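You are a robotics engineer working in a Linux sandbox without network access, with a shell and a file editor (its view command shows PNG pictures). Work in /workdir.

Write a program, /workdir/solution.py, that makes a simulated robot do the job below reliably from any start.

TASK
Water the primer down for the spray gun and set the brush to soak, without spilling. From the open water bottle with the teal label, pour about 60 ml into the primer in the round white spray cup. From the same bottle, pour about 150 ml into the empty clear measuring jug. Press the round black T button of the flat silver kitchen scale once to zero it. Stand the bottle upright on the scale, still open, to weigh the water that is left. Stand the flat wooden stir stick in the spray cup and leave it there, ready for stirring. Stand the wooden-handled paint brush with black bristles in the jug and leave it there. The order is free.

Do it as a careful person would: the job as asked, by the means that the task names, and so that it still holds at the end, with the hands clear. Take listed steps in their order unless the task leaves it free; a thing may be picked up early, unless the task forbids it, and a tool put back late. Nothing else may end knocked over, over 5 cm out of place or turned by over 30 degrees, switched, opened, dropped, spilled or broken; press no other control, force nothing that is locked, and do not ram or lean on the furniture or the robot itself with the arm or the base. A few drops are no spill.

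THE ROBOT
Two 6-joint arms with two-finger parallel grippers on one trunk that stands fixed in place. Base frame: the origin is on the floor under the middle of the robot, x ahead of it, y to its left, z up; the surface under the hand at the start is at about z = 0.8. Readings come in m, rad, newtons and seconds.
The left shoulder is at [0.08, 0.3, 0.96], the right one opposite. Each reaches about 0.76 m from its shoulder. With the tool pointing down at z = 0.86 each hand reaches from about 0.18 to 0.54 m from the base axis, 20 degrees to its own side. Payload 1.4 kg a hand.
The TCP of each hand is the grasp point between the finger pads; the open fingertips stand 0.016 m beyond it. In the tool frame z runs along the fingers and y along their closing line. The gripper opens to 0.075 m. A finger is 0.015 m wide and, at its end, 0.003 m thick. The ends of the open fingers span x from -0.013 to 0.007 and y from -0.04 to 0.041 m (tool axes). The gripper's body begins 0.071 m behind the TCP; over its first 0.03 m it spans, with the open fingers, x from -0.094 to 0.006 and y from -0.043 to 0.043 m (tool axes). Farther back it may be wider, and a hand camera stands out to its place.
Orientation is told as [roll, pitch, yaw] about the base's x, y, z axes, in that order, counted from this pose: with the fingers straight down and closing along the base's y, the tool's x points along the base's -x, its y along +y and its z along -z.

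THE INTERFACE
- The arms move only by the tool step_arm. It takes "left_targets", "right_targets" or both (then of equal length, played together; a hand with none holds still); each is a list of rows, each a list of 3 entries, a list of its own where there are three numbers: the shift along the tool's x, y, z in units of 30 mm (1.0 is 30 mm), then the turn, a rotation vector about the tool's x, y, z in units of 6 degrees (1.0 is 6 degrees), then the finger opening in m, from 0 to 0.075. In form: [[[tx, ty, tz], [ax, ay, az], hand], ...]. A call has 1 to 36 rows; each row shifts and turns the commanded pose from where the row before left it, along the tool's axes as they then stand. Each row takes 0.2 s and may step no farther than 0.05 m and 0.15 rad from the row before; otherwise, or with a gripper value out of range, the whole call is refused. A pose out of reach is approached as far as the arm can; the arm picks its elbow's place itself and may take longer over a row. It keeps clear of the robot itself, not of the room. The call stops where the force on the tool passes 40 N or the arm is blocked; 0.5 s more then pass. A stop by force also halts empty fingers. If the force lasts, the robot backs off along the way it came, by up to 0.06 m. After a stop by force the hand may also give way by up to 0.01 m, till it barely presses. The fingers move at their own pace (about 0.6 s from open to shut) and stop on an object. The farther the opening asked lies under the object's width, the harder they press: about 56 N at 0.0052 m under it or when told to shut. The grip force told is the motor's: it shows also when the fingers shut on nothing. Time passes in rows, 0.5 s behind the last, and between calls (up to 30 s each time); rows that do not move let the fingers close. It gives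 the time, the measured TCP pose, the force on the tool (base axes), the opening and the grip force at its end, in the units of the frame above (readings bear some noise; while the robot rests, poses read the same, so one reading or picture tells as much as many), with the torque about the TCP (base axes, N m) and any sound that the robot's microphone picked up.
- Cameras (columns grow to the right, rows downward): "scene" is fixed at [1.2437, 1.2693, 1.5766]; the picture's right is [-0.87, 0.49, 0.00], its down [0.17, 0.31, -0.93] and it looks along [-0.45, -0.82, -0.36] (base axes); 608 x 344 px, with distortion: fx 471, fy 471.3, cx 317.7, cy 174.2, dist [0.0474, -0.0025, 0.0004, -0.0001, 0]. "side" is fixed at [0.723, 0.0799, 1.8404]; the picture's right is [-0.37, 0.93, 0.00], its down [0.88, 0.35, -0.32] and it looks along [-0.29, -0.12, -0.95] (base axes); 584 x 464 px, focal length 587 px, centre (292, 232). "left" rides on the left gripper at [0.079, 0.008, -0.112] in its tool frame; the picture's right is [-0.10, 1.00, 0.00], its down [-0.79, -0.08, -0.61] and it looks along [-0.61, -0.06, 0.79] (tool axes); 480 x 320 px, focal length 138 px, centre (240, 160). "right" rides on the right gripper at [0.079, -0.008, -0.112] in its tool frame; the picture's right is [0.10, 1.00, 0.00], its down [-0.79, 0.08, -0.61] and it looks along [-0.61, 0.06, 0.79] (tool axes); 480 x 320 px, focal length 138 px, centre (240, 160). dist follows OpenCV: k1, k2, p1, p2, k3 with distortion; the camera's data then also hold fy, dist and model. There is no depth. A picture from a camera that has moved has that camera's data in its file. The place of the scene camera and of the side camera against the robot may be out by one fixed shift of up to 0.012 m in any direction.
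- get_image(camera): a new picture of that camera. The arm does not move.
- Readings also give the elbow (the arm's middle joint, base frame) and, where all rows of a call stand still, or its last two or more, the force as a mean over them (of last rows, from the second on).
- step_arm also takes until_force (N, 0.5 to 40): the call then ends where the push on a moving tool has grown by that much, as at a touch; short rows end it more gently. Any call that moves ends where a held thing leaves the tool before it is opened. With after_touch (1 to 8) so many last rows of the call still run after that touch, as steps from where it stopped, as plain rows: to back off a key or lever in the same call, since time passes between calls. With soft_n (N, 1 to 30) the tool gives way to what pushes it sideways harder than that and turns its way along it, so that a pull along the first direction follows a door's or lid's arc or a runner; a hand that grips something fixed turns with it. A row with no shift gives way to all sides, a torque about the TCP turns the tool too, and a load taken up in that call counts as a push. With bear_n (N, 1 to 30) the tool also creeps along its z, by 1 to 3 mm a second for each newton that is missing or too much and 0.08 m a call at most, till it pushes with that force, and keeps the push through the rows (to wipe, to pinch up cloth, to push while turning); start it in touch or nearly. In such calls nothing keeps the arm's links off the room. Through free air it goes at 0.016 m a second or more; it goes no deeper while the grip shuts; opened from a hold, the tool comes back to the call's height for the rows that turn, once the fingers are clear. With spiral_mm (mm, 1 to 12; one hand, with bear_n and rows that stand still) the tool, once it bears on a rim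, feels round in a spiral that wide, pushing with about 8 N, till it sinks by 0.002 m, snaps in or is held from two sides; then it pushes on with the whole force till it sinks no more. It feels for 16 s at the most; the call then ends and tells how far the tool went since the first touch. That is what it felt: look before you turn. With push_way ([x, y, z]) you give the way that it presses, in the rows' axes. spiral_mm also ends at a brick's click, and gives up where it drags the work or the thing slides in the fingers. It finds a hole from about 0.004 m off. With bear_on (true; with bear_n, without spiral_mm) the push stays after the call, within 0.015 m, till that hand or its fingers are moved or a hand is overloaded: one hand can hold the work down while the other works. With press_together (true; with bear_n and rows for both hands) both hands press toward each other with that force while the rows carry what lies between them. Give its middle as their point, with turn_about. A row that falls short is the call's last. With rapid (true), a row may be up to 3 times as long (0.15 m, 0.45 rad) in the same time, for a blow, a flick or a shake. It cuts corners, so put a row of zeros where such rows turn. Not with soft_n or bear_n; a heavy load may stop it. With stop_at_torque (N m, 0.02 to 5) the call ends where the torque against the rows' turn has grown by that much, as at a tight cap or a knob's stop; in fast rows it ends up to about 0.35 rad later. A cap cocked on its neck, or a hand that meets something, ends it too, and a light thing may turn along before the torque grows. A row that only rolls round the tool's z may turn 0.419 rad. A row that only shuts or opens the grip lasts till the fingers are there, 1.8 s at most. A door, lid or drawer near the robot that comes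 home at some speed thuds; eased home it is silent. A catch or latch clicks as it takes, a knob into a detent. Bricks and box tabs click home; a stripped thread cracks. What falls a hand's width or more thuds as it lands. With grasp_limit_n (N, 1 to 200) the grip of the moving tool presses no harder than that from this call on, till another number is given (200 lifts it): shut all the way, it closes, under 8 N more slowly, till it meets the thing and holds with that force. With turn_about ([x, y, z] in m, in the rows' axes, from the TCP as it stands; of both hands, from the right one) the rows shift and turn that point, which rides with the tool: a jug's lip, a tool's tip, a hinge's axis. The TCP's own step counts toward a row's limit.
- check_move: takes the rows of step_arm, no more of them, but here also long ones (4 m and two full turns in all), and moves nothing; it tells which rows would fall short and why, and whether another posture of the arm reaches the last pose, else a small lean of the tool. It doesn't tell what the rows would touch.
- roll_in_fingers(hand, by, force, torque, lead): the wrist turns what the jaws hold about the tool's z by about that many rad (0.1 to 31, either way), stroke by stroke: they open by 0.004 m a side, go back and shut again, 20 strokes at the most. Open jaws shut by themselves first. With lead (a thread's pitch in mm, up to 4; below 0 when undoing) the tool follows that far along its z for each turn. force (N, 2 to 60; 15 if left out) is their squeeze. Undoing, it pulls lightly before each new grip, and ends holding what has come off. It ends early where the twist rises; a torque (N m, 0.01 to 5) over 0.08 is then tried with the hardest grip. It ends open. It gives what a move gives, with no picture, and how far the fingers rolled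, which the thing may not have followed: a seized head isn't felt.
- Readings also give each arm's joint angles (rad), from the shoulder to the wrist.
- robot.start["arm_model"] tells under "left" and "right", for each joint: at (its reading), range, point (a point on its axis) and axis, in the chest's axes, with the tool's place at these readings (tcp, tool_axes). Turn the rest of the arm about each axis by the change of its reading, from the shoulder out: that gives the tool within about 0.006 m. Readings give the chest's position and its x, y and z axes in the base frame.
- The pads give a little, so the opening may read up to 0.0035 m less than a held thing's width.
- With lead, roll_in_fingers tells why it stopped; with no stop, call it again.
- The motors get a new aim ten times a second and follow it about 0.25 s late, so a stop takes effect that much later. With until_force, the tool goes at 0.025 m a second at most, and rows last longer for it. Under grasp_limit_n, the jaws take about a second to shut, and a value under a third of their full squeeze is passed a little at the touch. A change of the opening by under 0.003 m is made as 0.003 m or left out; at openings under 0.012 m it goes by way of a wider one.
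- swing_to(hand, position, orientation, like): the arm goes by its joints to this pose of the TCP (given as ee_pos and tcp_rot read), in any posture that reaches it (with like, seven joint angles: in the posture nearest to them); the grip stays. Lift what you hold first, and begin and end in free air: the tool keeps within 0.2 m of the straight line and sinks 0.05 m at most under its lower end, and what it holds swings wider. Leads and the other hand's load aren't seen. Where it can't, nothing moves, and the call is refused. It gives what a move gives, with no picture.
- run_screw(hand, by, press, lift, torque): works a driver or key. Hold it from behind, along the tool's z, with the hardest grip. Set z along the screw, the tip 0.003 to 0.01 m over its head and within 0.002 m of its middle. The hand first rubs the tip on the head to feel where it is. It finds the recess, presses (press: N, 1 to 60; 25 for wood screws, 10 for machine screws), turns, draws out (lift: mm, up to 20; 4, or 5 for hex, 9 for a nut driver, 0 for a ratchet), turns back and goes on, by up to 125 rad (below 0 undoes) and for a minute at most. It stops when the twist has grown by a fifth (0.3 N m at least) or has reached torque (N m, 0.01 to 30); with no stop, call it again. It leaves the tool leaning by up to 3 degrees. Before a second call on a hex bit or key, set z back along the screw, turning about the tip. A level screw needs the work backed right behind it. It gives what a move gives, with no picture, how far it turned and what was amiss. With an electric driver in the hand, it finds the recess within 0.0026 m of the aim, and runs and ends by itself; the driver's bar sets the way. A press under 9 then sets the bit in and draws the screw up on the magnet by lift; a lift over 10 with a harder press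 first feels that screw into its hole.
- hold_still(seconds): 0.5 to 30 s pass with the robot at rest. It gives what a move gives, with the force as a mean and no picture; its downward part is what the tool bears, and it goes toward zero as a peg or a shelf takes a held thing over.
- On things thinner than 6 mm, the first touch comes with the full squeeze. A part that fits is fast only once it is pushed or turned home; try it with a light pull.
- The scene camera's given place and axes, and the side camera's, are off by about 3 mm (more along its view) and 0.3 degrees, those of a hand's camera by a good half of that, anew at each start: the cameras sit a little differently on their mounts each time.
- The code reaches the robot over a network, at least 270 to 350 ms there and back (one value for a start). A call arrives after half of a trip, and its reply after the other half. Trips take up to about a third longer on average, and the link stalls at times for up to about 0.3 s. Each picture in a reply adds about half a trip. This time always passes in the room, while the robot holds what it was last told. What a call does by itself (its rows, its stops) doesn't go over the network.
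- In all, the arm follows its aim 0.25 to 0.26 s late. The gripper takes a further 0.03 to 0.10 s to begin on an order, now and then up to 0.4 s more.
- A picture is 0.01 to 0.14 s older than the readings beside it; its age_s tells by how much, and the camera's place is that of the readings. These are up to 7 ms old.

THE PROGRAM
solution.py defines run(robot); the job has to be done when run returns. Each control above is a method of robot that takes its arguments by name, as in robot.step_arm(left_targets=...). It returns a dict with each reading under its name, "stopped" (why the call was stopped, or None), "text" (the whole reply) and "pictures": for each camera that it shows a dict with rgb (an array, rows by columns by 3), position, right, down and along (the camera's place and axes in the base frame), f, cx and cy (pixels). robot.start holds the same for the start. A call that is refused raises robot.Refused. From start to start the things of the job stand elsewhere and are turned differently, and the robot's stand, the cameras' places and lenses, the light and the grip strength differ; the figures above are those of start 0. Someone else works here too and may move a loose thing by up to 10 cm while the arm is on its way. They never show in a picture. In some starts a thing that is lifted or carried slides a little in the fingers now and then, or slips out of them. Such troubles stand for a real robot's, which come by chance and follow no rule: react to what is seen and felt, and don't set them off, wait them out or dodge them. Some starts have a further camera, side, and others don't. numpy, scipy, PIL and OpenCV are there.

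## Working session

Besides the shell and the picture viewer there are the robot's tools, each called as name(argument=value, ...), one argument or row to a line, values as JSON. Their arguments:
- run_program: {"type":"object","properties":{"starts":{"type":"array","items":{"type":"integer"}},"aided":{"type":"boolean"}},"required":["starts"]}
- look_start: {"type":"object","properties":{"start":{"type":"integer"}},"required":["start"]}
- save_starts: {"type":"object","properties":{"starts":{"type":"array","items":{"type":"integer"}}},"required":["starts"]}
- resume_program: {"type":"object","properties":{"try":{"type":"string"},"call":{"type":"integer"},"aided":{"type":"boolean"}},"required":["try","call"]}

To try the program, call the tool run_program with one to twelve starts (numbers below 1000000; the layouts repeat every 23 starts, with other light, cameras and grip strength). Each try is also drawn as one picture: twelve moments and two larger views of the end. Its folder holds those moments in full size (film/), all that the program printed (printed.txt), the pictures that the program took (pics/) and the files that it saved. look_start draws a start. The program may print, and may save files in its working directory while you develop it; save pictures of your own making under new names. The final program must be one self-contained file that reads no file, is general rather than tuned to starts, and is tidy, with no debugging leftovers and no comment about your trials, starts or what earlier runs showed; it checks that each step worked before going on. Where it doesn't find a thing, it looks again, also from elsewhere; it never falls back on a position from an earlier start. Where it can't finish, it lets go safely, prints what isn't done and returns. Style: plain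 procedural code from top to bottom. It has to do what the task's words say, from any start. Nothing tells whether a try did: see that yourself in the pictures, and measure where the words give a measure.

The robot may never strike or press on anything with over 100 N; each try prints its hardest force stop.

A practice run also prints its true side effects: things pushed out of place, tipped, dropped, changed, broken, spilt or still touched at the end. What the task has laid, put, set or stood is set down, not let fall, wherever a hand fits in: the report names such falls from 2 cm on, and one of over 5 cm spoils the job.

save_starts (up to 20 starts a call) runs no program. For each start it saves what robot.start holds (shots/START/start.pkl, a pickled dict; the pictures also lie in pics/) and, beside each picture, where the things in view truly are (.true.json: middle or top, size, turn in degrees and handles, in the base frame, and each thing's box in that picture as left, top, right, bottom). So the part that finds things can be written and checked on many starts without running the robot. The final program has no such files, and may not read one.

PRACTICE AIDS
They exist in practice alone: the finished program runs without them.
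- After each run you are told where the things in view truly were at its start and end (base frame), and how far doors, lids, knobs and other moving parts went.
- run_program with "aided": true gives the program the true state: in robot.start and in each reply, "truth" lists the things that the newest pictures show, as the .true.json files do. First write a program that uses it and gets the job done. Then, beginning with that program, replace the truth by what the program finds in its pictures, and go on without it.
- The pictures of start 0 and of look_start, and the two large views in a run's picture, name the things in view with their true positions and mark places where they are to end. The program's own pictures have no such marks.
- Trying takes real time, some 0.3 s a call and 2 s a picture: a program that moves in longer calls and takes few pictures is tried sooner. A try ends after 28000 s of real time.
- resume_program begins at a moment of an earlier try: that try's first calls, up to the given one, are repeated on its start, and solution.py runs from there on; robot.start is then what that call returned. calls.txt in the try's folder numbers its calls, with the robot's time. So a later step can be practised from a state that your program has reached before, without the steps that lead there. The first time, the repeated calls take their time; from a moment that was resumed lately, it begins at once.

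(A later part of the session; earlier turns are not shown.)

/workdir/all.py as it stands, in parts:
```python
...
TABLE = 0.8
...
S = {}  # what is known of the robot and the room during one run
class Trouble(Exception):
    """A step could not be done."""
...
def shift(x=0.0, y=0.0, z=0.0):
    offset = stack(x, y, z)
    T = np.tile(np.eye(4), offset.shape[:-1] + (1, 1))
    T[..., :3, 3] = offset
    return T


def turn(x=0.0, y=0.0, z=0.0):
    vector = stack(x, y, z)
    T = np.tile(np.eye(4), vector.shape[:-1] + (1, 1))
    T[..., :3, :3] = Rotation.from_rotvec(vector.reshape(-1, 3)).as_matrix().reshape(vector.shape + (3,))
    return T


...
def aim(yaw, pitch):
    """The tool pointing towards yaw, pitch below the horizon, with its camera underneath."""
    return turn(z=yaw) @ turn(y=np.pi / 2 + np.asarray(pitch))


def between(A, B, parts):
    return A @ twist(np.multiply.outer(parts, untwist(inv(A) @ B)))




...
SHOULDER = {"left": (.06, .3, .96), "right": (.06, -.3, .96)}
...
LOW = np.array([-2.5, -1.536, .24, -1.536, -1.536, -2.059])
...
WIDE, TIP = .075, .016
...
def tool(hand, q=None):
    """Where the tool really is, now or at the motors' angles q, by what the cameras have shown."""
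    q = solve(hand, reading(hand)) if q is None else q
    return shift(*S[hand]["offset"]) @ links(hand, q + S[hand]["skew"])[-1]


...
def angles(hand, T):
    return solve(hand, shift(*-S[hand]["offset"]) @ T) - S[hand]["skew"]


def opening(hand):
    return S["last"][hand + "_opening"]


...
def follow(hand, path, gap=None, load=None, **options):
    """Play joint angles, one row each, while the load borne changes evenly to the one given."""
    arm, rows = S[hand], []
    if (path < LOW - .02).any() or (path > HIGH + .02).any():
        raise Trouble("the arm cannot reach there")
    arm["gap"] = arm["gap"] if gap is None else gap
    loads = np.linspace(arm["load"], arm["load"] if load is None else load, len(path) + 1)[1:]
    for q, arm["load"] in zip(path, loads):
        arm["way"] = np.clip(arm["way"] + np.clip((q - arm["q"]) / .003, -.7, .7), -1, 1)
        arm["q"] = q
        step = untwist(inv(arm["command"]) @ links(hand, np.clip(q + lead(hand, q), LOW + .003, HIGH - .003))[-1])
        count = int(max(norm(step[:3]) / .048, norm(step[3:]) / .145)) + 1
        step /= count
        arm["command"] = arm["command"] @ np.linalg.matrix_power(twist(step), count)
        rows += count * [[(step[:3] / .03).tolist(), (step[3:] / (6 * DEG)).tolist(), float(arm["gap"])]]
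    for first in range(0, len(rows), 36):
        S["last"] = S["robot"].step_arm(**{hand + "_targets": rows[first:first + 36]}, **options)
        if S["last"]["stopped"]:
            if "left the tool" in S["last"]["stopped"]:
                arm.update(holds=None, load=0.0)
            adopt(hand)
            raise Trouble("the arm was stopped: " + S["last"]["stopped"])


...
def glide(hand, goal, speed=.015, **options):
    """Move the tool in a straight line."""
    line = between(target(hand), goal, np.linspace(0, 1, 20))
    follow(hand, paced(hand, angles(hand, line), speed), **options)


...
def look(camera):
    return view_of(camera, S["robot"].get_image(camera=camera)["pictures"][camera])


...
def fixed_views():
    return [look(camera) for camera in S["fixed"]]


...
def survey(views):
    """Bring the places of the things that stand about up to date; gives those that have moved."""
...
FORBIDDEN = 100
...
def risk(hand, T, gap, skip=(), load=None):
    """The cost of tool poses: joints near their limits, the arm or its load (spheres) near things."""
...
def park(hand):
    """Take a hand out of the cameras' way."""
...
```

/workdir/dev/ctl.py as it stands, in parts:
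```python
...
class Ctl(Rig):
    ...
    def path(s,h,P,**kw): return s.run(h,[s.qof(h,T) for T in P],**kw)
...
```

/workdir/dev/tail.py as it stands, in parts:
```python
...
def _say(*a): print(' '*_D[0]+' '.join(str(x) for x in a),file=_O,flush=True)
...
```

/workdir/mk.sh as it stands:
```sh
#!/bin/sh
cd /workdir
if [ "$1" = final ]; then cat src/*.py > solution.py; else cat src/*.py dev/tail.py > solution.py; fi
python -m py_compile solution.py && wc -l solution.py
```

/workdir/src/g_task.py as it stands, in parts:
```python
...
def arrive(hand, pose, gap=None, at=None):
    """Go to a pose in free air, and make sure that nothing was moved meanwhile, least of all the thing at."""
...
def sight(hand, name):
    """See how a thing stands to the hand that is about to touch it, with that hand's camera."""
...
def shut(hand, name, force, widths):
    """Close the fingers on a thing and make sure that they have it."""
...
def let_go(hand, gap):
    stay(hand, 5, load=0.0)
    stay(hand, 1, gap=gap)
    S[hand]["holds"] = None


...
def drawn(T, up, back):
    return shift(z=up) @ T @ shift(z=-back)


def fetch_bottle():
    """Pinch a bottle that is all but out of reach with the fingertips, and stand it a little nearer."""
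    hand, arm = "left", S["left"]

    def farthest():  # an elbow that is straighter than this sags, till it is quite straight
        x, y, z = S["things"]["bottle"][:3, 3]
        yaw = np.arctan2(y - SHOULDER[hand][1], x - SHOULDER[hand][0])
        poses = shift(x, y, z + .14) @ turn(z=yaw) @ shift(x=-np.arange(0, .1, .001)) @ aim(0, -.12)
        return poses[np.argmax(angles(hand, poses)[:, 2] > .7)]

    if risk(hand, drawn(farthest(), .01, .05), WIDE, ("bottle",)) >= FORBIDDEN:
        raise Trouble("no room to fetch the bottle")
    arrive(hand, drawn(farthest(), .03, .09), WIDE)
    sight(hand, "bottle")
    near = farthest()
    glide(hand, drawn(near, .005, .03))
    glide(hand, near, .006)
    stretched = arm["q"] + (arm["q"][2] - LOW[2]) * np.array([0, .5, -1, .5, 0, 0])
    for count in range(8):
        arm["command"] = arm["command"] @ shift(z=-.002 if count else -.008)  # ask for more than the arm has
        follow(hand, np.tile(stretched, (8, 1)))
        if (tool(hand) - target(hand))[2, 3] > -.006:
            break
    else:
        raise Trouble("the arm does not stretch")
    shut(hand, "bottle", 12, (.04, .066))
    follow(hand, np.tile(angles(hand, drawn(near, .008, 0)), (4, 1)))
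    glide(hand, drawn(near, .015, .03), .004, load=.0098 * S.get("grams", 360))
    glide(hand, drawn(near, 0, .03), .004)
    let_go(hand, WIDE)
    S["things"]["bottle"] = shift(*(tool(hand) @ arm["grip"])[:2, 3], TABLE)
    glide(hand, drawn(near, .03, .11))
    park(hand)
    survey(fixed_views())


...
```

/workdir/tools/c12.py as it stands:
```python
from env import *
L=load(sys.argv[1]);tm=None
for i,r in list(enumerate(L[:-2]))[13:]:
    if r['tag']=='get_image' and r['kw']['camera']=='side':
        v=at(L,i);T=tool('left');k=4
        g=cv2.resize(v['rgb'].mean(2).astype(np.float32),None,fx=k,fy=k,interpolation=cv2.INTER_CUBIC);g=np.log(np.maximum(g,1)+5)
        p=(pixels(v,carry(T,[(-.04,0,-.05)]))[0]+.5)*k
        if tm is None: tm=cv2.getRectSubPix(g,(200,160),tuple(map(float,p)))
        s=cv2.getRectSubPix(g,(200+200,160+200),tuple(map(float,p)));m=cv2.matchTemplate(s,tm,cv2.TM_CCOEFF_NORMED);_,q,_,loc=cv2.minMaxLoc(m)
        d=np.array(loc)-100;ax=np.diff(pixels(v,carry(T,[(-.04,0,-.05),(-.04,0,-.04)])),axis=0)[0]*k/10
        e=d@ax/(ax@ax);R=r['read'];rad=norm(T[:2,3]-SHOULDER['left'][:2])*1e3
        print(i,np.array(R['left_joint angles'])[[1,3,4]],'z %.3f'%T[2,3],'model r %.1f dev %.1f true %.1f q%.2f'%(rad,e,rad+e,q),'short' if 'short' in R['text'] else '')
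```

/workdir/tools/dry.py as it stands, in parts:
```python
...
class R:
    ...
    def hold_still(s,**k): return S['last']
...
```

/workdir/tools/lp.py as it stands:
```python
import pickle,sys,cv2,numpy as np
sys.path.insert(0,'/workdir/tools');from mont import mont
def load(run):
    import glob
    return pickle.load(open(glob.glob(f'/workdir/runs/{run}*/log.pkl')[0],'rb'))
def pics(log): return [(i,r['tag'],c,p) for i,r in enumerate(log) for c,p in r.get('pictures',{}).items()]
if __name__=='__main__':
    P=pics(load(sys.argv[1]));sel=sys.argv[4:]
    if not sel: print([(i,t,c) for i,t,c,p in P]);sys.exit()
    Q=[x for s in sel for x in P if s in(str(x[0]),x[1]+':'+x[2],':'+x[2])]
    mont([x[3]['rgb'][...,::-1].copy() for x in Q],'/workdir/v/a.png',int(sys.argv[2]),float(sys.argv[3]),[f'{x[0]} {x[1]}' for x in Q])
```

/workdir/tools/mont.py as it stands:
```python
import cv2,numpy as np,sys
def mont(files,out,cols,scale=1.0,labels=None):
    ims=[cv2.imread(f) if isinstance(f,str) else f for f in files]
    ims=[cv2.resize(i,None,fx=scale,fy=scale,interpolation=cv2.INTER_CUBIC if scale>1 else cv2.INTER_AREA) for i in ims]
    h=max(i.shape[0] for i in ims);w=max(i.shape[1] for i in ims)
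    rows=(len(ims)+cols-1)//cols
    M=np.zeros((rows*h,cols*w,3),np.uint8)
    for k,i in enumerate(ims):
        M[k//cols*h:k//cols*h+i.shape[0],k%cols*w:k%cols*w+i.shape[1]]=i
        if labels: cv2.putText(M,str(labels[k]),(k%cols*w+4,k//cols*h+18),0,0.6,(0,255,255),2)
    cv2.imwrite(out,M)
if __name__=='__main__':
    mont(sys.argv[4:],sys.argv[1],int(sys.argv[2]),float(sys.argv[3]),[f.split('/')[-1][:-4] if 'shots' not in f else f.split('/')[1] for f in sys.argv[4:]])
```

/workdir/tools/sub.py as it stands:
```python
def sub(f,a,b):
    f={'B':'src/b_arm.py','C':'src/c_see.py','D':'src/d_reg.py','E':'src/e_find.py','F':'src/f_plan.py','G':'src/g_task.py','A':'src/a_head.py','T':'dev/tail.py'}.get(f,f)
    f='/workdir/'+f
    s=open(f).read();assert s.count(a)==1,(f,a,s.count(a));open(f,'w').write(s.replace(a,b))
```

```bash
cd /workdir; for s in 13 36 59; do echo == $s; sed -n '/> fetch/,/TROUBLE/p' runs/033_start$s/out.txt | sed 's/^ *//' | grep -v '^plan\|^survey\|^fit' | tail -n +8 | awk '/^truth/{printf " %s\n",$0;next}{printf "%s",substr($0,1,100)}' | sed 's/at \[[^]]*\] //; s/\[[^]]*\] op/op/; s/F \[.*truth//' | head -14; echo; (cd tools; python c12.py 033_start$s | sed 's/model r //; s/ dev.*true / /' | head -7); done
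```

```text
== 13
! 18 ['left hand out of reach, approached as far as the arm can: row 1 (row 1: the arm is stretched;l #18 n=8 err [ -2  -2 -18] op 0.0749 0.2  ([0.822, 0.172, 0.9], 0)
l #20 n=8 err [ -3  -1 -32] op 0.0749 0.0  ([0.822, 0.172, 0.9], 0)
! 22 ['left hand out of reach, approached as far as the arm can: row 1 (row 1: the arm is stretched;l #22 n=8 err [ -3  -1 -25] op 0.0749 0.0  ([0.822, 0.172, 0.9], 0)
l #24 n=8 err [-1 -2 12] op 0.0749 0.0  ([0.822, 0.172, 0.9], 0)
l #26 n=1 err [ 0 -1 49] op 0.0554 8.9  ([0.826, 0.171, 0.9], 1)
l #28 n=3 err [ -3  -2 -25] op 0.0554 9.3  ([0.828, 0.171, 0.901], 1)
l #30 n=4 err [ -7   0 -91] op 0.0554 8.8  ([0.802, 0.175, 0.902], 2)
l #32 n=14 err [ 0 -2  0] op 0.0551 9.0  ([0.77, 0.181, 0.939], 5)
l #34 n=8 err [ 0 -2 11] op 0.0551 8.4  ([0.77, 0.181, 0.937], 6)
l #36 n=5 err [ -1  -3 -12] op 0.0551 8.3  ([0.769, 0.181, 0.915], 3)
l #38 n=1 err [-1 -2 -9] op 0.0749 0.1  ([0.783, 0.176, 0.9], 0)
l #40 n=11 err [ 0 -2 -1] op 0.0749 0.0  ([0.783, 0.176, 0.9], 0)
> park left #42 t=74.0 real=280l #42 n=23 err [-3 -1  0] op 0.0749 0.1  ([0.783, 0.176, 0.9], 0)
l #47 n=22 err [ 0 -1  1] op 0.0749 0.1 F [-7.7, 1.4, 1.6]l #51 n=8 at [0.723 0.19  0.932] err [ 0 -1  0] [0.1 0.1 0.1] op 0.0749 0.1 F [-6.0, 1.9, 1.0]l #53 n=8 at [0.782 0.18  0.925] err [ 0 -1  0] [0.1 0.1 0.1] op 0.0749 0.0 F [-9.4, 1.9, 1.6]l #54 n=1 at [0.782 0.18  0.925] err [ 0  0 -1] [0.2 0.2 0.1] op 0.0558 10.1 F [-3.3, 0.6, 2.2]l #55 n=3 at [0.782 0.18  0.925] err [0 0 0] [0.2 0.1 0. ] op 0.0554 8.7 F [-4.0, 1.2, 1.2]l #56 n=5 at [0.782 0.18  0.925] err [ 1 -1  2] [ 0.2 -0.2  0.1] op 0.0554 8.3 F [-0.1, 0.2, -3.2]l #57 n=9 at [0.767 0.182 0.986] err [ -2  -1 -12] [0.5 1.2 0. ] op 0.0554 8.4 F [-2.1, 0.1, -5.7]END {'jug': 0, 'cup': 0} None t 106.4 real 348 calls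 62
15 [ 1.175  1.07  -0.723] z 0.941 714.2 714.2 q1.00 
17 [ 1.354  0.705 -0.536] z 0.941 744.4 740.5 q0.89 
19 [ 1.569  0.309 -0.312] z 0.919 756.8 761.8 q0.88 short
21 [ 1.581  0.328 -0.335] z 0.905 755.9 736.2 q0.87 
23 [ 1.56   0.354 -0.351] z 0.912 755.9 732.2 q0.84 short
25 [ 1.546  0.297 -0.342] z 0.949 757.9 756.4 q0.80 
27 [ 1.538  0.243 -0.36 ] z 0.986 758.1 775.5 q0.59 
== 36
! 18 ['left hand out of reach, approached as far as the arm can: row 1 (row 1: the arm is stretched;l #18 n=8 err [ -2   1 -24] op 0.075 0.1  ([0.822, 0.172, 0.9], 0)
l #20 n=8 err [0 0 2] op 0.075 0.1  ([0.822, 0.172, 0.9], 0)
l #22 n=1 err [ 0  0 -2] op 0.0549 8.7  ([0.819, 0.17, 0.9], 1)
l #24 n=3 err [ 0  1 -2] op 0.0549 8.5  ([0.819, 0.17, 0.9], 1)
l #26 n=4 err [ 1  1 31] op 0.0549 8.1  ([0.794, 0.175, 0.9], 1)
l #28 n=14 err [ 1  1 -1] op 0.0549 8.8  ([0.777, 0.178, 0.913], 0)
l #30 n=8 err [2 0 7] op 0.0549 8.4  ([0.777, 0.178, 0.906], 1)
l #32 n=5 err [ 1  1 -1] op 0.0549 8.6  ([0.776, 0.178, 0.9], 0)
l #34 n=1 err [1 1 0] op 0.0749 0.0  ([0.776, 0.178, 0.9], 0)
l #36 n=11 err [ 2  0 -1] op 0.0749 0.1  ([0.776, 0.178, 0.9], 0)
> park left #38 t=72.8 real=238l #38 n=23 err [-1  1 -1] op 0.0749 0.0  ([0.776, 0.178, 0.9], 0)
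l #43 n=22 err [ 0 -2  1] op 0.0749 0.2 F [-6.0, 2.0, 0.3]l #47 n=9 at [0.718 0.181 0.932] err [-1 -3  0] [ 0.1 -0.1 -0.5] op 0.0749 0.0 F [-5.1, 1.5, 0.5]l #49 n=9 at [0.777 0.171 0.925] err [0 0 5] [ 0.1  0.  -0.2] op 0.0749 0.0 F [5.6, -1.4, 2.1]l #50 n=1 at [0.777 0.171 0.925] err [-1  0 -1] [ 0.2  0.3 -0. ] op 0.0562 6.8 F [3.1, -1.3, 0.0]l #51 n=3 at [0.777 0.171 0.925] err [-1  1 -2] [ 0.2  0.3 -0. ] op 0.0549 8.5 F [-0.6, 0.5, 0.4]l #52 n=5 at [0.777 0.171 0.925] err [1 0 0] [ 0.2 -0.4 -0.1] op 0.0549 9.1 F [3.6, -1.0, -3.3]l #53 n=9 at [0.762 0.174 0.986] err [  0   1 -12] [ 0.4  1.  -0.2] op 0.0549 8.9 F [10.0, -1.3, -5.END {'jug': 0, 'cup': 0} None t 105.5 real 331 calls 58
15 [ 1.169  1.063 -0.7  ] z 0.941 711.7 711.7 q1.00 
17 [ 1.354  0.688 -0.508] z 0.939 741.7 737.8 q0.93 
19 [ 1.58   0.279 -0.274] z 0.914 753.2 756.1 q0.91 short
21 [ 1.546  0.29  -0.297] z 0.939 754.5 756.9 q0.91 
23 [ 1.56   0.29  -0.325] z 0.935 754.4 755.6 q0.76 
25 [ 1.564  0.286 -0.33 ] z 0.936 754.5 754.5 q0.76 
27 [ 1.309  0.682 -0.52 ] z 0.979 742.0 737.6 q0.74 
== 59
! 18 ['left hand out of reach, approached as far as the arm can: row 1 (row 1: the arm is stretched;l #18 n=8 err [ -1   1 -15] op 0.0751 0.0  ([0.822, 0.172, 0.9], 0)
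l #20 n=8 err [ -1   1 -23] op 0.0751 0.1  ([0.822, 0.172, 0.9], 0)
! 22 ['left hand out of reach, approached as far as the arm can: row 1 (row 1: the arm is stretched;l #22 n=8 err [ -1   1 -23] op 0.0751 0.2  ([0.822, 0.172, 0.9], 0)
l #24 n=8 err [ -1   2 -23] op 0.0751 0.0  ([0.822, 0.172, 0.9], 0)
! 26 ['left hand out of reach, approached as far as the arm can: row 1 (row 1: the arm is stretched;l #26 n=8 err [ -1   2 -23] op 0.0751 0.0  ([0.822, 0.172, 0.9], 0)
l #28 n=8 err [ -1   2 -23] op 0.0751 0.0  ([0.822, 0.172, 0.9], 0)
! 30 ['left hand out of reach, approached as far as the arm can: row 1 (row 1: the arm is stretched;l #30 n=8 err [ -1   2 -23] op 0.0751 0.1  ([0.822, 0.172, 0.9], 0)
l #32 n=8 err [ -1   2 -23] op 0.0751 0.1  ([0.822, 0.172, 0.9], 0)
TROUBLE the arm does not stretch
15 [ 1.176  1.07  -0.728] z 0.942 719.7 719.7 q1.00 
17 [ 1.353  0.71  -0.543] z 0.940 749.5 746.2 q0.92 
19 [ 1.58   0.286 -0.311] z 0.922 762.6 770.0 q0.89 short
21 [ 1.607  0.267 -0.326] z 0.914 762.4 757.4 q0.84 
23 [ 1.606  0.269 -0.326] z 0.914 762.4 757.4 q0.84 short
25 [ 1.606  0.269 -0.326] z 0.914 762.4 757.4 q0.85 
27 [ 1.606  0.271 -0.326] z 0.914 762.4 757.1 q0.85 short
```

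```bash
cd /workdir && python - <<'E'
import sys
sys.path.insert(0,'tools')
from sub import sub
s=open('src/g_task.py').read()
a=s.index('    stretched = arm["q"] + (arm');b=s.index('    glide(hand, drawn(near, .015, .03)')
new='''    bent = arm["q"]
    straight = bent + (bent[2] - LOW[2]) * np.array([0, .5, -1, .5, 0, 0])
    arm["command"] = arm["command"] @ shift(z=-.008)  # so that a little more is asked than the arm has
    follow(hand, np.array(9 * [straight] + 5 * [bent]), 6 * [WIDE] + 8 * [0], grasp_limit_n=12)
    S["things"]["bottle"] = shift(*near[:2, 3], TABLE)
    shut(hand, "bottle", 12, (.04, .066))
'''
s=s[:a]+new+s[b:]
s=s.replace('''  # an elbow that is straighter than this sags, till it is quite straight''','''  # a straighter elbow is unsteady, so the last bit is a quick reach and return''')
open('src/g_task.py','w').write(s)
sub('B','''    arm["gap"] = arm["gap"] if gap is None else gap
''','''    gaps = np.broadcast_to(arm["gap"] if gap is None else gap, len(path))
''')
sub('B','''for q, arm["load"] in zip(path, loads):''','''for q, arm["gap"], arm["load"] in zip(path, gaps, loads):''')
sub('B','''"""Play joint angles, one row each, while the load borne changes evenly to the one given."""''','''"""Play joint angles and finger gaps, one row each, while the load borne changes evenly to the one given."""''')
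E
sed -n '/^def fetch_bottle/,/^def take_bottle/p' src/g_task.py | head -30 >/dev/null; ./mk.sh
```

```text
1555 solution.py
```

run_program(
  starts=[13,36,59,2313],
  aided=true,
)

```text
start 13: the program ran to its end; ended at 93 s after 46 calls; force stops 0; side effects: none; picture: runs/034_start13/film.png
truly, at the start (base frame, m): kitchen scale tare button middle [0.454, 0.175, 0.819], slid to -0.0 (shut 0.0, open 0.002); water bottle middle [0.822, 0.172, 0.9], turned -114.0 degrees; spray cup middle [0.506, 0.047, 0.859], turned -87.0 degrees; measuring jug middle [0.599, -0.135, 0.873], turned -158.0 degrees; kitchen scale pan top [0.558, 0.23, 0.818], turned -90.0 degrees; stir stick middle [0.371, 0.025, 0.802], turned -86.0 degrees; paint brush middle [0.419, -0.265, 0.808], turned -180.0 degrees; water bottle cap middle [0.41, 0.27, 0.805], turned -90.0 degrees; kitchen scale middle [0.54, 0.23, 0.809], turned -90.0 degrees
truly, at the end (base frame, m): kitchen scale tare button middle [0.453, 0.176, 0.819], slid to -0.0 (shut 0.0, open 0.002); water bottle middle [0.795, 0.176, 0.9], turned -116.0 degrees; spray cup middle [0.506, 0.047, 0.859], turned -87.0 degrees; measuring jug middle [0.599, -0.135, 0.873], turned -158.0 degrees; kitchen scale pan top [0.557, 0.231, 0.818], turned -90.0 degrees; stir stick middle [0.371, 0.025, 0.802], turned -86.0 degrees; paint brush middle [0.419, -0.265, 0.808], turned -180.0 degrees; kitchen scale middle [0.539, 0.231, 0.809], turned -90.0 degrees; paint can key middle [0.934, 0.271, 0.803], turned -51.0 degrees; dust sheet middle [1.025, 0.0, 0.8], its own corners [[0.625, 0.62, 0.8], [0.625, -0.62, 0.8], [1.425, -0.62, 0.8], [1.425, 0.62, 0.8]], 100% lying open; water bottle cap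 middle [0.41, 0.27, 0.805], turned -90.0 degrees
truly, parts that move: kitchen scale tare button slides from 0 (shut) to 2 (open) mm: -0 at the start, -0 to -0 on the way, -0 at the end

start 36: the program ran to its end; ended at 81 s after 40 calls; force stops 0; side effects: none; picture: runs/034_start36/film.png
truly, at the start (base frame, m): kitchen scale tare button middle [0.454, 0.175, 0.819], slid to -0.0 (shut 0.0, open 0.002); water bottle middle [0.822, 0.172, 0.9], turned -114.0 degrees; spray cup middle [0.506, 0.047, 0.859], turned -87.0 degrees; measuring jug middle [0.599, -0.135, 0.873], turned -158.0 degrees; kitchen scale pan top [0.558, 0.23, 0.818], turned -90.0 degrees; stir stick middle [0.371, 0.025, 0.802], turned -86.0 degrees; paint brush middle [0.419, -0.265, 0.808], turned -180.0 degrees; water bottle cap middle [0.41, 0.27, 0.805], turned -90.0 degrees; kitchen scale middle [0.54, 0.23, 0.809], turned -90.0 degrees
truly, at the end (base frame, m): kitchen scale tare button middle [0.453, 0.175, 0.819], slid to -0.0 (shut 0.0, open 0.002); water bottle middle [0.824, 0.169, 0.9], turned -119.0 degrees; spray cup middle [0.506, 0.047, 0.859], turned -87.0 degrees; measuring jug middle [0.599, -0.135, 0.873], turned -158.0 degrees; kitchen scale pan top [0.557, 0.23, 0.818], turned -90.0 degrees; stir stick middle [0.371, 0.025, 0.802], turned -86.0 degrees; paint brush middle [0.419, -0.265, 0.808], turned -180.0 degrees; water bottle cap middle [0.41, 0.27, 0.805], turned -90.0 degrees; kitchen scale middle [0.539, 0.23, 0.809], turned -90.0 degrees
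truly, parts that move: kitchen scale tare button slides from 0 (shut) to 2 (open) mm: -0 at the start, -0 to -0 on the way, -0 at the end

start 59: the program ran to its end; ended at 100 s after 53 calls; force stops 0; side effects: water bottle is still touched; picture: runs/034_start59/film.png
truly, at the start (base frame, m): kitchen scale tare button middle [0.454, 0.175, 0.819], slid to -0.0 (shut 0.0, open 0.002); water bottle middle [0.822, 0.172, 0.9], turned -114.0 degrees; spray cup middle [0.506, 0.047, 0.859], turned -87.0 degrees; measuring jug middle [0.599, -0.135, 0.873], turned -158.0 degrees; kitchen scale pan top [0.558, 0.23, 0.818], turned -90.0 degrees; stir stick middle [0.371, 0.025, 0.802], turned -86.0 degrees; paint brush middle [0.419, -0.265, 0.808], turned -180.0 degrees; water bottle cap middle [0.41, 0.27, 0.805], turned -90.0 degrees; kitchen scale middle [0.54, 0.23, 0.809], turned -90.0 degrees
truly, at the end (base frame, m): kitchen scale tare button middle [0.447, 0.176, 0.819], slid to -0.0 (shut 0.0, open 0.002); water bottle middle [0.773, 0.181, 0.946], turned -115.0 degrees; spray cup middle [0.506, 0.047, 0.859], turned -87.0 degrees; measuring jug middle [0.599, -0.135, 0.873], turned -158.0 degrees; kitchen scale pan top [0.552, 0.231, 0.818], turned -90.0 degrees; stir stick middle [0.371, 0.025, 0.802], turned -86.0 degrees; paint brush middle [0.419, -0.265, 0.808], turned -180.0 degrees; paint can key middle [0.93, 0.268, 0.803], turned -50.0 degrees; kitchen scale middle [0.534, 0.231, 0.809], turned -90.0 degrees; dust sheet middle [1.024, -0.001, 0.8], its own corners [[0.622, 0.617, 0.8], [0.625, -0.619, 0.8], [1.425, -0.62, 0.8], [1.421, 0.617, 0.8]], 100% lying open; water bottle cap middle [0.41, 0.27,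 0.805], turned -90.0 degrees
truly, parts that move: kitchen scale tare button slides from 0 (shut) to 2 (open) mm: -0 at the start, -0 to -0 on the way, -0 at the end

start 2313: the program ran to its end; ended at 59 s after 27 calls; force stops 0; side effects: none; picture: runs/034_start2313/film.png
truly, at the start (base frame, m): kitchen scale tare button middle [0.454, 0.175, 0.819], slid to -0.0 (shut 0.0, open 0.002); water bottle middle [0.822, 0.172, 0.9], turned -114.0 degrees; spray cup middle [0.506, 0.047, 0.859], turned -87.0 degrees; measuring jug middle [0.599, -0.135, 0.873], turned -158.0 degrees; kitchen scale pan top [0.558, 0.23, 0.818], turned -90.0 degrees; stir stick middle [0.371, 0.025, 0.802], turned -86.0 degrees; paint brush middle [0.419, -0.265, 0.808], turned -180.0 degrees; water bottle cap middle [0.41, 0.27, 0.805], turned -90.0 degrees; kitchen scale middle [0.54, 0.23, 0.809], turned -90.0 degrees
truly, at the end (base frame, m): kitchen scale tare button middle [0.454, 0.175, 0.819], slid to -0.0 (shut 0.0, open 0.002); water bottle middle [0.835, 0.165, 0.9], turned -111.0 degrees; spray cup middle [0.506, 0.047, 0.859], turned -87.0 degrees; measuring jug middle [0.599, -0.135, 0.873], turned -158.0 degrees; kitchen scale pan top [0.558, 0.23, 0.818], turned -90.0 degrees; stir stick middle [0.371, 0.025, 0.802], turned -86.0 degrees; paint brush middle [0.419, -0.265, 0.808], turned -180.0 degrees; paint can key middle [0.934, 0.271, 0.803], turned -51.0 degrees; kitchen scale middle [0.54, 0.23, 0.809], turned -90.0 degrees; dust sheet middle [1.025, 0.0, 0.8], its own corners [[0.625, 0.62, 0.8], [0.625, -0.62, 0.8], [1.425, -0.62, 0.8], [1.425, 0.62, 0.8]], 100% lying open; water bottle cap middle [0.41, 0.27, 0.805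], turned -90.0 degrees; primer can middle [1.203, 0.077, 0.894], turned -90.0 degrees
truly, parts that move: kitchen scale tare button slides from 0 (shut) to 2 (open) mm: -0 at the start, -0 to -0 on the way, -0 at the end
```

```bash
cd /workdir; for s in 13 36 59 2313; do echo == $s; sed -n '/> fetch/,/TROUBLE\|> park/p' runs/034_start$s/out.txt | sed 's/^ *//' | grep -v '^plan\|^survey\|^fit\|^! .*out of reach' | tail -n +8 | awk '/^truth/{printf " %s\n",$0;next}{printf "%s",substr($0,1,100)}' | sed 's/at \[[^]]*\] //; s/\[[^]]*\] op/op/; s/F \[.*truth//' | head -8; echo; done
```

```text
== 13
l #18 n=14 err [ 11  -4 -29] op 0.0749 0.0  ([0.822, 0.172, 0.9], 0)
l #20 n=1 err [14 -4 21] op 0.0544 7.3  ([0.825, 0.171, 0.9], 1)
l #22 n=3 err [13 -4 58] op 0.0533 9.3  ([0.829, 0.17, 0.901], 4)
l #24 n=14 err [13 -4 -1] op 0.0533 9.9  ([0.787, 0.177, 0.902], 5)
l #26 n=8 err [13 -4 13] op 0.0533 9.5  ([0.787, 0.177, 0.902], 5)
l #28 n=5 err [12 -4 11] op 0.0533 9.7  ([0.787, 0.177, 0.901], 5)
l #30 n=1 err [12 -4  8] op 0.0749 0.0  ([0.795, 0.176, 0.9], 0)
l #32 n=11 err [ 11  -3 -13] op 0.0749 0.1  ([0.795, 0.176, 0.9], 0)

== 36
l #18 n=14 err [ 13  -2 -22] op 0.075 0.1  ([0.822, 0.172, 0.9], 0)
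l #20 n=1 err [14 -2 -8] op 0.0515 8.9  ([0.816, 0.171, 0.9], 1)
l #22 n=3 err [14 -1  9] op 0.0513 8.2  ([0.815, 0.172, 0.901], 2)
l #24 n=14 err [10  0 88] op 0.0513 7.0  ([0.788, 0.177, 0.903], 16)
l #26 n=8 err [14 -1 14] op 0.0513 7.9  ([0.801, 0.175, 0.902], 8)
l #28 n=5 err [15 -1 12] op 0.0513 7.9  ([0.802, 0.174, 0.902], 8)
l #30 n=1 err [14 -1  5] op 0.075 0.1  ([0.825, 0.169, 0.9], 0)
l #32 n=11 err [ 13  -1 -14] op 0.075 0.0  ([0.824, 0.169, 0.9], 0)

== 59
l #18 n=14 err [ 12  -1 -19] op 0.0751 0.0  ([0.822, 0.172, 0.9], 0)
l #20 n=1 err [  9  -1 -53] op 0.0558 10.8  ([0.815, 0.174, 0.9], 0)
l #22 n=3 err [ 13  -1 -12] op 0.0551 8.2  ([0.815, 0.174, 0.9], 0)
l #24 n=14 err [11 -1 51] op 0.0551 9.2  ([0.773, 0.181, 0.9], 0)
l #26 n=8 err [11 -1 -8] op 0.0551 9.1  ([0.789, 0.178, 0.9], 0)
l #28 n=5 err [12 -2 -9] op 0.0551 10.3  ([0.79, 0.178, 0.9], 0)
l #30 n=1 err [ 12  -1 -10] op 0.0751 0.2  ([0.789, 0.178, 0.9], 0)
l #32 n=11 err [ 12  -2 -13] op 0.0751 0.1  ([0.789, 0.178, 0.9], 0)

== 2313
l #18 n=14 err [ 11  -5 -20] op 0.075 0.0  ([0.822, 0.172, 0.9], 0)
l #20 n=1 err [ 11  -5 -17] op 0.0 33.0  ([0.835, 0.165, 0.9], 0)
l #22 n=3 err [ 11  -5 -17] op 0.0 33.6  ([0.835, 0.165, 0.9], 0)
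l #24 n=1 err [ 11  -5 -17] op 0.0 33.2  ([0.835, 0.165, 0.9], 0)
TROUBLE the fingers missed the bottle
```

```bash
cd /workdir/tools; for s in 13 36 59 2313; do python c12.py 034_start$s | sed 's/model r //; s/ dev.*true / /' | sed -n 2,3p; done; python - <<'E'
from env import *
L=load('034_start2313');print([ (r['t'],r['left_joint angles'][3]) for r in L[16:25] if 't' in r and 'left_joint angles' in r]);print([l for l in L[18]['text'].split('\n') if 'reach' in l])
E
```

```text
17 [ 1.36   0.7   -0.543] z 0.941 744.9 740.5 q0.89 
19 [ 1.588  0.295 -0.314] z 0.911 756.7 760.6 q0.85 short
17 [ 1.342  0.707 -0.508] z 0.940 740.8 737.4 q0.93 
19 [ 1.571  0.281 -0.271] z 0.918 753.7 757.9 q0.94 short
17 [ 1.354  0.705 -0.539] z 0.941 750.4 746.8 q0.92 
19 [ 1.581  0.283 -0.307] z 0.921 763.2 770.2 q0.88 short
17 [ 1.358  0.7   -0.534] z 0.940 751.0 747.2 q0.92 
19 [ 1.552  0.346 -0.333] z 0.920 762.7 767.3 q0.90 short
[(45.7, 0.7), (47.3, 0.346), (53.5, 0.368), (55.5, 0.368), (57.2, 0.367)]
['left hand out of reach, approached as far as the arm can: row 1 (row 1: the arm is stretched; short by 0.011 m and 0.0 rad)']
```

```bash
cd /workdir && python - <<'E'
import sys
sys.path.insert(0,'tools')
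from sub import sub
s=open('src/g_task.py').read()
a=s.index('def fetch_bottle');b=s.index('def take_bottle')
new='''def fetch_bottle():
    """Pinch a bottle that is all but out of reach with the fingertips, and stand it a little nearer.

    The stretched arm soon begins to sag, so it reaches out, pinches and returns in one go.
    """
    hand, arm = "left", S["left"]

    def reach(elbow):
        x, y, z = S["things"]["bottle"][:3, 3]
        yaw = np.arctan2(y - SHOULDER[hand][1], x - SHOULDER[hand][0])
        poses = shift(x, y, z + .14) @ turn(z=yaw) @ shift(x=-np.arange(0, .1, .0005)) @ aim(0, -.12)
        return poses[np.argmax(angles(hand, poses)[:, 2] > elbow)]

    if risk(hand, drawn(reach(.9), .01, .03), WIDE, ("bottle",)) >= FORBIDDEN:
        raise Trouble("no room to fetch the bottle")
    arrive(hand, drawn(reach(.9), .03, .08), WIDE)
    sight(hand, "bottle")
    near, far = reach(.9), reach(.46)
    glide(hand, drawn(near, .005, .02))
    glide(hand, near, .006)
    way = [*4 * [far], *between(far, drawn(near, .012, 0), [.4, .8, 1, 1])]
    follow(hand, angles(hand, np.array(way)), 3 * [WIDE] + 5 * [0], grasp_limit_n=12)
    S["things"]["bottle"] = shift(*near[:2, 3], TABLE)
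    shut(hand, "bottle", 12, (.04, .066))
    glide(hand, drawn(near, .015, .03), .004, load=.0098 * S.get("grams", 360))
    glide(hand, drawn(near, 0, .03), .004)
    let_go(hand, WIDE)
    S["things"]["bottle"] = shift(*(tool(hand) @ arm["grip"])[:2, 3], TABLE)
    glide(hand, drawn(near, .03, .11))
    park(hand)
    survey(fixed_views())


'''
open('src/g_task.py','w').write(s[:a]+new+s[b:])
E
./mk.sh
```

```text
1556 solution.py
```

run_program(
  starts=[13,36,2313],
  aided=true,
)

```text
start 13: the program ran to its end; ended at 50 s after 20 calls; force stops 0; side effects: none; picture: runs/035_start13/film.png
truly, at the start (base frame, m): kitchen scale tare button middle [0.454, 0.175, 0.819], slid to -0.0 (shut 0.0, open 0.002); water bottle middle [0.822, 0.172, 0.9], turned -114.0 degrees; spray cup middle [0.506, 0.047, 0.859], turned -87.0 degrees; measuring jug middle [0.599, -0.135, 0.873], turned -158.0 degrees; kitchen scale pan top [0.558, 0.23, 0.818], turned -90.0 degrees; stir stick middle [0.371, 0.025, 0.802], turned -86.0 degrees; paint brush middle [0.419, -0.265, 0.808], turned -180.0 degrees; water bottle cap middle [0.41, 0.27, 0.805], turned -90.0 degrees; kitchen scale middle [0.54, 0.23, 0.809], turned -90.0 degrees
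truly, at the end (base frame, m): kitchen scale tare button middle [0.454, 0.174, 0.819], slid to -0.0 (shut 0.0, open 0.002); water bottle middle [0.821, 0.175, 0.9], turned -108.0 degrees; spray cup middle [0.506, 0.047, 0.859], turned -87.0 degrees; measuring jug middle [0.599, -0.135, 0.873], turned -158.0 degrees; kitchen scale pan top [0.558, 0.23, 0.818], turned -90.0 degrees; stir stick middle [0.371, 0.025, 0.802], turned -86.0 degrees; paint brush middle [0.419, -0.265, 0.808], turned -180.0 degrees; paint can key middle [0.934, 0.271, 0.803], turned -51.0 degrees; kitchen scale middle [0.54, 0.23, 0.809], turned -90.0 degrees; dust sheet middle [1.025, 0.0, 0.8], its own corners [[0.625, 0.62, 0.8], [0.625, -0.62, 0.8], [1.425, -0.62, 0.8], [1.425, 0.62, 0.8]], 100% lying open; water bottle cap middle [0.41, 0.27, 0.805], turned -90.0 degrees; primer can middle [1.203, 0.077, 0.894], turned -90.0 degrees
truly, parts that move: kitchen scale tare button slides from 0 (shut) to 2 (open) mm: -0 at the start, -0 to -0 on the way, -0 at the end

start 36: the program ran to its end; ended at 52 s after 20 calls; force stops 0; side effects: water bottle is still touched; picture: runs/035_start36/film.png
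truly, at the start (base frame, m): kitchen scale tare button middle [0.454, 0.175, 0.819], slid to -0.0 (shut 0.0, open 0.002); water bottle middle [0.822, 0.172, 0.9], turned -114.0 degrees; spray cup middle [0.506, 0.047, 0.859], turned -87.0 degrees; measuring jug middle [0.599, -0.135, 0.873], turned -158.0 degrees; kitchen scale pan top [0.558, 0.23, 0.818], turned -90.0 degrees; stir stick middle [0.371, 0.025, 0.802], turned -86.0 degrees; paint brush middle [0.419, -0.265, 0.808], turned -180.0 degrees; water bottle cap middle [0.41, 0.27, 0.805], turned -90.0 degrees; kitchen scale middle [0.54, 0.23, 0.809], turned -90.0 degrees
truly, at the end (base frame, m): kitchen scale tare button middle [0.454, 0.175, 0.819], slid to -0.0 (shut 0.0, open 0.002); water bottle middle [0.822, 0.166, 0.9], turned -109.0 degrees; spray cup middle [0.506, 0.047, 0.859], turned -87.0 degrees; measuring jug middle [0.599, -0.135, 0.873], turned -158.0 degrees; kitchen scale pan top [0.558, 0.23, 0.818], turned -90.0 degrees; stir stick middle [0.371, 0.025, 0.802], turned -86.0 degrees; paint brush middle [0.419, -0.265, 0.808], turned -180.0 degrees; kitchen scale middle [0.54, 0.23, 0.809], turned -90.0 degrees; dust sheet middle [1.025, 0.0, 0.8], its own corners [[0.625, 0.619, 0.8], [0.625, -0.62, 0.8], [1.425, -0.62, 0.8], [1.425, 0.62, 0.8]], 100% lying open; water bottle cap middle [0.41, 0.27, 0.805], turned -90.0 degrees; primer can middle [1.203, 0.077, 0.894], turned -90.0 degrees
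truly, parts that move: kitchen scale tare button slides from 0 (shut) to 2 (open) mm: -0 at the start, -0 to -0 on the way, -0 at the end

start 2313: the program ran to its end; ended at 52 s after 20 calls; force stops 0; side effects: water bottle is still touched; picture: runs/035_start2313/film.png
truly, at the start (base frame, m): kitchen scale tare button middle [0.454, 0.175, 0.819], slid to -0.0 (shut 0.0, open 0.002); water bottle middle [0.822, 0.172, 0.9], turned -114.0 degrees; spray cup middle [0.506, 0.047, 0.859], turned -87.0 degrees; measuring jug middle [0.599, -0.135, 0.873], turned -158.0 degrees; kitchen scale pan top [0.558, 0.23, 0.818], turned -90.0 degrees; stir stick middle [0.371, 0.025, 0.802], turned -86.0 degrees; paint brush middle [0.419, -0.265, 0.808], turned -180.0 degrees; water bottle cap middle [0.41, 0.27, 0.805], turned -90.0 degrees; kitchen scale middle [0.54, 0.23, 0.809], turned -90.0 degrees
truly, at the end (base frame, m): kitchen scale tare button middle [0.454, 0.175, 0.819], slid to -0.0 (shut 0.0, open 0.002); water bottle middle [0.836, 0.166, 0.9], turned -110.0 degrees; spray cup middle [0.506, 0.047, 0.859], turned -87.0 degrees; measuring jug middle [0.599, -0.135, 0.873], turned -158.0 degrees; kitchen scale pan top [0.558, 0.23, 0.818], turned -90.0 degrees; stir stick middle [0.371, 0.025, 0.802], turned -86.0 degrees; paint brush middle [0.419, -0.265, 0.808], turned -180.0 degrees; paint can key middle [0.934, 0.271, 0.803], turned -51.0 degrees; kitchen scale middle [0.54, 0.23, 0.809], turned -90.0 degrees; dust sheet middle [1.025, 0.0, 0.8], its own corners [[0.625, 0.62, 0.8], [0.625, -0.62, 0.8], [1.425, -0.62, 0.8], [1.425, 0.62, 0.8]], 100% lying open; water bottle cap middle [0.41, 0.27, 0.805],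 turned -90.0 degrees; primer can middle [1.203, 0.077, 0.894], turned -90.0 degrees
truly, parts that move: kitchen scale tare button slides from 0 (shut) to 2 (open) mm: -0 at the start, -0 to -0 on the way, -0 at the end
```

```bash
cd /workdir; for s in 13 36 2313; do echo == $s; sed -n '/> fetch/,/TROUBLE\|> park/p' runs/035_start$s/out.txt | sed 's/^ *//' | grep -v '^plan\|^survey\|^fit' | tail -n +8 | awk '/^truth/{printf " %s\n",$0;next}{printf "%s",substr($0,1,100)}' | sed 's/at \[[^]]*\] //; s/\[[^]]*\] op/op/; s/F \[.*truth//' | head -8; echo; done
```

```text
== 13
! 18 ['stopped in row 7 (left hand): the held thing left the tool; the commanded pose is now the meaTROUBLE the arm was stopped: stopped in row 7 (left hand): the held thing left the tool; the command
== 36
! 18 ['stopped in row 7 (left hand): the held thing left the tool; the commanded pose is now the meaTROUBLE the arm was stopped: stopped in row 7 (left hand): the held thing left the tool; the command
== 2313
! 18 ['stopped in row 4 (left hand): the held thing left the tool; the commanded pose is now the meaTROUBLE the arm was stopped: stopped in row 4 (left hand): the held thing left the tool; the command
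```

```bash
cd /workdir && python - <<'E'
import sys
sys.path.insert(0,'tools')
from sub import sub
s=open('src/g_task.py').read()
a=s.index('def fetch_bottle');b=s.index('    S["things"]["bottle"] = shift(*near[:2, 3], TABLE)')
new='''def fetch_bottle():
    """Pinch a bottle that is all but out of reach with the fingertips, and stand it a little nearer.

    An elbow that is nearly straight is unsteady, so the arm goes from bent to its limit and back in single steps.
    """
    hand, arm = "left", S["left"]

    def steady():
        x, y, z = S["things"]["bottle"][:3, 3]
        yaw = np.arctan2(y - SHOULDER[hand][1], x - SHOULDER[hand][0])
        poses = shift(x, y, z + .14) @ turn(z=yaw) @ shift(x=-np.arange(0, .1, .001)) @ aim(0, -.12)
        return poses[np.argmax(angles(hand, poses)[:, 2] > .7)]

    if risk(hand, drawn(steady(), .01, .04), WIDE, ("bottle",)) >= FORBIDDEN:
        raise Trouble("no room to fetch the bottle")
    arrive(hand, drawn(steady(), .03, .09), WIDE)
    sight(hand, "bottle")
    near = steady()
    glide(hand, drawn(near, .005, .03))
    glide(hand, near, .006)
    straight = arm["q"] + (arm["q"][2] - LOW[2]) * np.array([0, .5, -1, .5, 0, 0])
    arm["command"] = arm["command"] @ shift(z=-.008)  # so that more is asked than the arm has
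    follow(hand, straight[None], 0, grasp_limit_n=2)  # the fingers are slow, and so arrive after the arm
    S["last"] = S["robot"].hold_still(seconds=2.5)
    _say(opening(hand), S["last"]["left_joint angles"]); look("side"); _say(_TR.get("water bottle")["centre"])
    follow(hand, np.tile(angles(hand, drawn(near, .008, 0)), (4, 1)), grasp_limit_n=12)
'''
open('src/g_task.py','w').write(s[:a]+new+s[b:])
E
./mk.sh
```

```text
1560 solution.py
```

run_program(
  starts=[13,36,2313],
  aided=true,
)

```text
start 13: the program ran to its end; ended at 106 s after 57 calls; force stops 0; side effects: water bottle is still touched; picture: runs/036_start13/film.png
truly, at the start (base frame, m): kitchen scale tare button middle [0.454, 0.175, 0.819], slid to -0.0 (shut 0.0, open 0.002); water bottle middle [0.822, 0.172, 0.9], turned -114.0 degrees; spray cup middle [0.506, 0.047, 0.859], turned -87.0 degrees; measuring jug middle [0.599, -0.135, 0.873], turned -158.0 degrees; kitchen scale pan top [0.558, 0.23, 0.818], turned -90.0 degrees; stir stick middle [0.371, 0.025, 0.802], turned -86.0 degrees; paint brush middle [0.419, -0.265, 0.808], turned -180.0 degrees; water bottle cap middle [0.41, 0.27, 0.805], turned -90.0 degrees; kitchen scale middle [0.54, 0.23, 0.809], turned -90.0 degrees
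truly, at the end (base frame, m): kitchen scale tare button middle [0.454, 0.175, 0.819], slid to -0.0 (shut 0.0, open 0.002); water bottle middle [0.754, 0.183, 0.949], turned -115.0 degrees; spray cup middle [0.506, 0.047, 0.859], turned -87.0 degrees; measuring jug middle [0.599, -0.135, 0.873], turned -158.0 degrees; kitchen scale pan top [0.558, 0.23, 0.818], turned -90.0 degrees; stir stick middle [0.371, 0.025, 0.802], turned -86.0 degrees; paint brush middle [0.419, -0.265, 0.808], turned -180.0 degrees; paint can key middle [0.934, 0.271, 0.803], turned -51.0 degrees; kitchen scale middle [0.54, 0.23, 0.809], turned -90.0 degrees; dust sheet middle [1.025, 0.0, 0.8], its own corners [[0.625, 0.62, 0.8], [0.625, -0.62, 0.8], [1.425, -0.62, 0.8], [1.425, 0.62, 0.8]], 100% lying open; water bottle cap middle [0.41, 0.27, 0.805], turned -90.0 degrees
truly, parts that move: kitchen scale tare button slides from 0 (shut) to 2 (open) mm: -0 at the start, -0 to -0 on the way, -0 at the end

start 36: the program ran to its end; ended at 111 s after 57 calls; force stops 0; side effects: water bottle is still touched; picture: runs/036_start36/film.png
truly, at the start (base frame, m): kitchen scale tare button middle [0.454, 0.175, 0.819], slid to -0.0 (shut 0.0, open 0.002); water bottle middle [0.822, 0.172, 0.9], turned -114.0 degrees; spray cup middle [0.506, 0.047, 0.859], turned -87.0 degrees; measuring jug middle [0.599, -0.135, 0.873], turned -158.0 degrees; kitchen scale pan top [0.558, 0.23, 0.818], turned -90.0 degrees; stir stick middle [0.371, 0.025, 0.802], turned -86.0 degrees; paint brush middle [0.419, -0.265, 0.808], turned -180.0 degrees; water bottle cap middle [0.41, 0.27, 0.805], turned -90.0 degrees; kitchen scale middle [0.54, 0.23, 0.809],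 turned -90.0 degrees
truly, at the end (base frame, m): kitchen scale tare button middle [0.454, 0.175, 0.819], slid to -0.0 (shut 0.0, open 0.002); water bottle middle [0.764, 0.181, 0.922], turned -117.0 degrees; spray cup middle [0.506, 0.047, 0.859], turned -87.0 degrees; measuring jug middle [0.599, -0.135, 0.873], turned -158.0 degrees; kitchen scale pan top [0.558, 0.23, 0.818], turned -90.0 degrees; stir stick middle [0.371, 0.025, 0.802], turned -86.0 degrees; paint brush middle [0.419, -0.265, 0.808], turned -180.0 degrees; paint can key middle [0.934, 0.271, 0.803], turned -51.0 degrees; kitchen scale middle [0.54, 0.23, 0.809], turned -90.0 degrees; dust sheet middle [1.025, 0.0, 0.8], its own corners [[0.625, 0.62, 0.8], [0.625, -0.62, 0.8], [1.425, -0.62, 0.8], [1.425, 0.62, 0.8]], 100% lying open; water bottle cap middle [0.41, 0.27, 0.805], turned -90.0 degrees; primer can middle [1.203, 0.077, 0.894], turned -90.0 degrees
truly, parts that move: kitchen scale tare button slides from 0 (shut) to 2 (open) mm: -0 at the start, -0 to -0 on the way, -0 at the end

start 2313: the program ran to its end; ended at 109 s after 57 calls; force stops 0; side effects: none; picture: runs/036_start2313/film.png
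truly, at the start (base frame, m): kitchen scale tare button middle [0.454, 0.175, 0.819], slid to -0.0 (shut 0.0, open 0.002); water bottle middle [0.822, 0.172, 0.9], turned -114.0 degrees; spray cup middle [0.506, 0.047, 0.859], turned -87.0 degrees; measuring jug middle [0.599, -0.135, 0.873], turned -158.0 degrees; kitchen scale pan top [0.558, 0.23, 0.818], turned -90.0 degrees; stir stick middle [0.371, 0.025, 0.802], turned -86.0 degrees; paint brush middle [0.419, -0.265, 0.808], turned -180.0 degrees; water bottle cap middle [0.41, 0.27, 0.805], turned -90.0 degrees; kitchen scale middle [0.54, 0.23, 0.809], turned -90.0 degrees
truly, at the end (base frame, m): kitchen scale tare button middle [0.453, 0.175, 0.819], slid to -0.0 (shut 0.0, open 0.002); water bottle middle [0.74, 0.185, 0.9], turned -121.0 degrees; spray cup middle [0.506, 0.047, 0.859], turned -87.0 degrees; measuring jug middle [0.599, -0.135, 0.873], turned -158.0 degrees; kitchen scale pan top [0.558, 0.23, 0.818], turned -90.0 degrees; stir stick middle [0.371, 0.025, 0.802], turned -86.0 degrees; paint brush middle [0.419, -0.265, 0.808], turned -180.0 degrees; paint can key middle [0.934, 0.271, 0.803], turned -51.0 degrees; kitchen scale middle [0.54, 0.23, 0.809], turned -90.0 degrees; dust sheet middle [1.025, 0.0, 0.8], its own corners [[0.625, 0.62, 0.8], [0.625, -0.62, 0.8], [1.425, -0.62, 0.8], [1.425, 0.62, 0.8]], 100% lying open; water bottle cap middle [0.41, 0.27, 0.805], turned -90.0 degrees
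truly, parts that move: kitchen scale tare button slides from 0 (shut) to 2 (open) mm: -0 at the start, -0 to -0 on the way, -0 at the end
```

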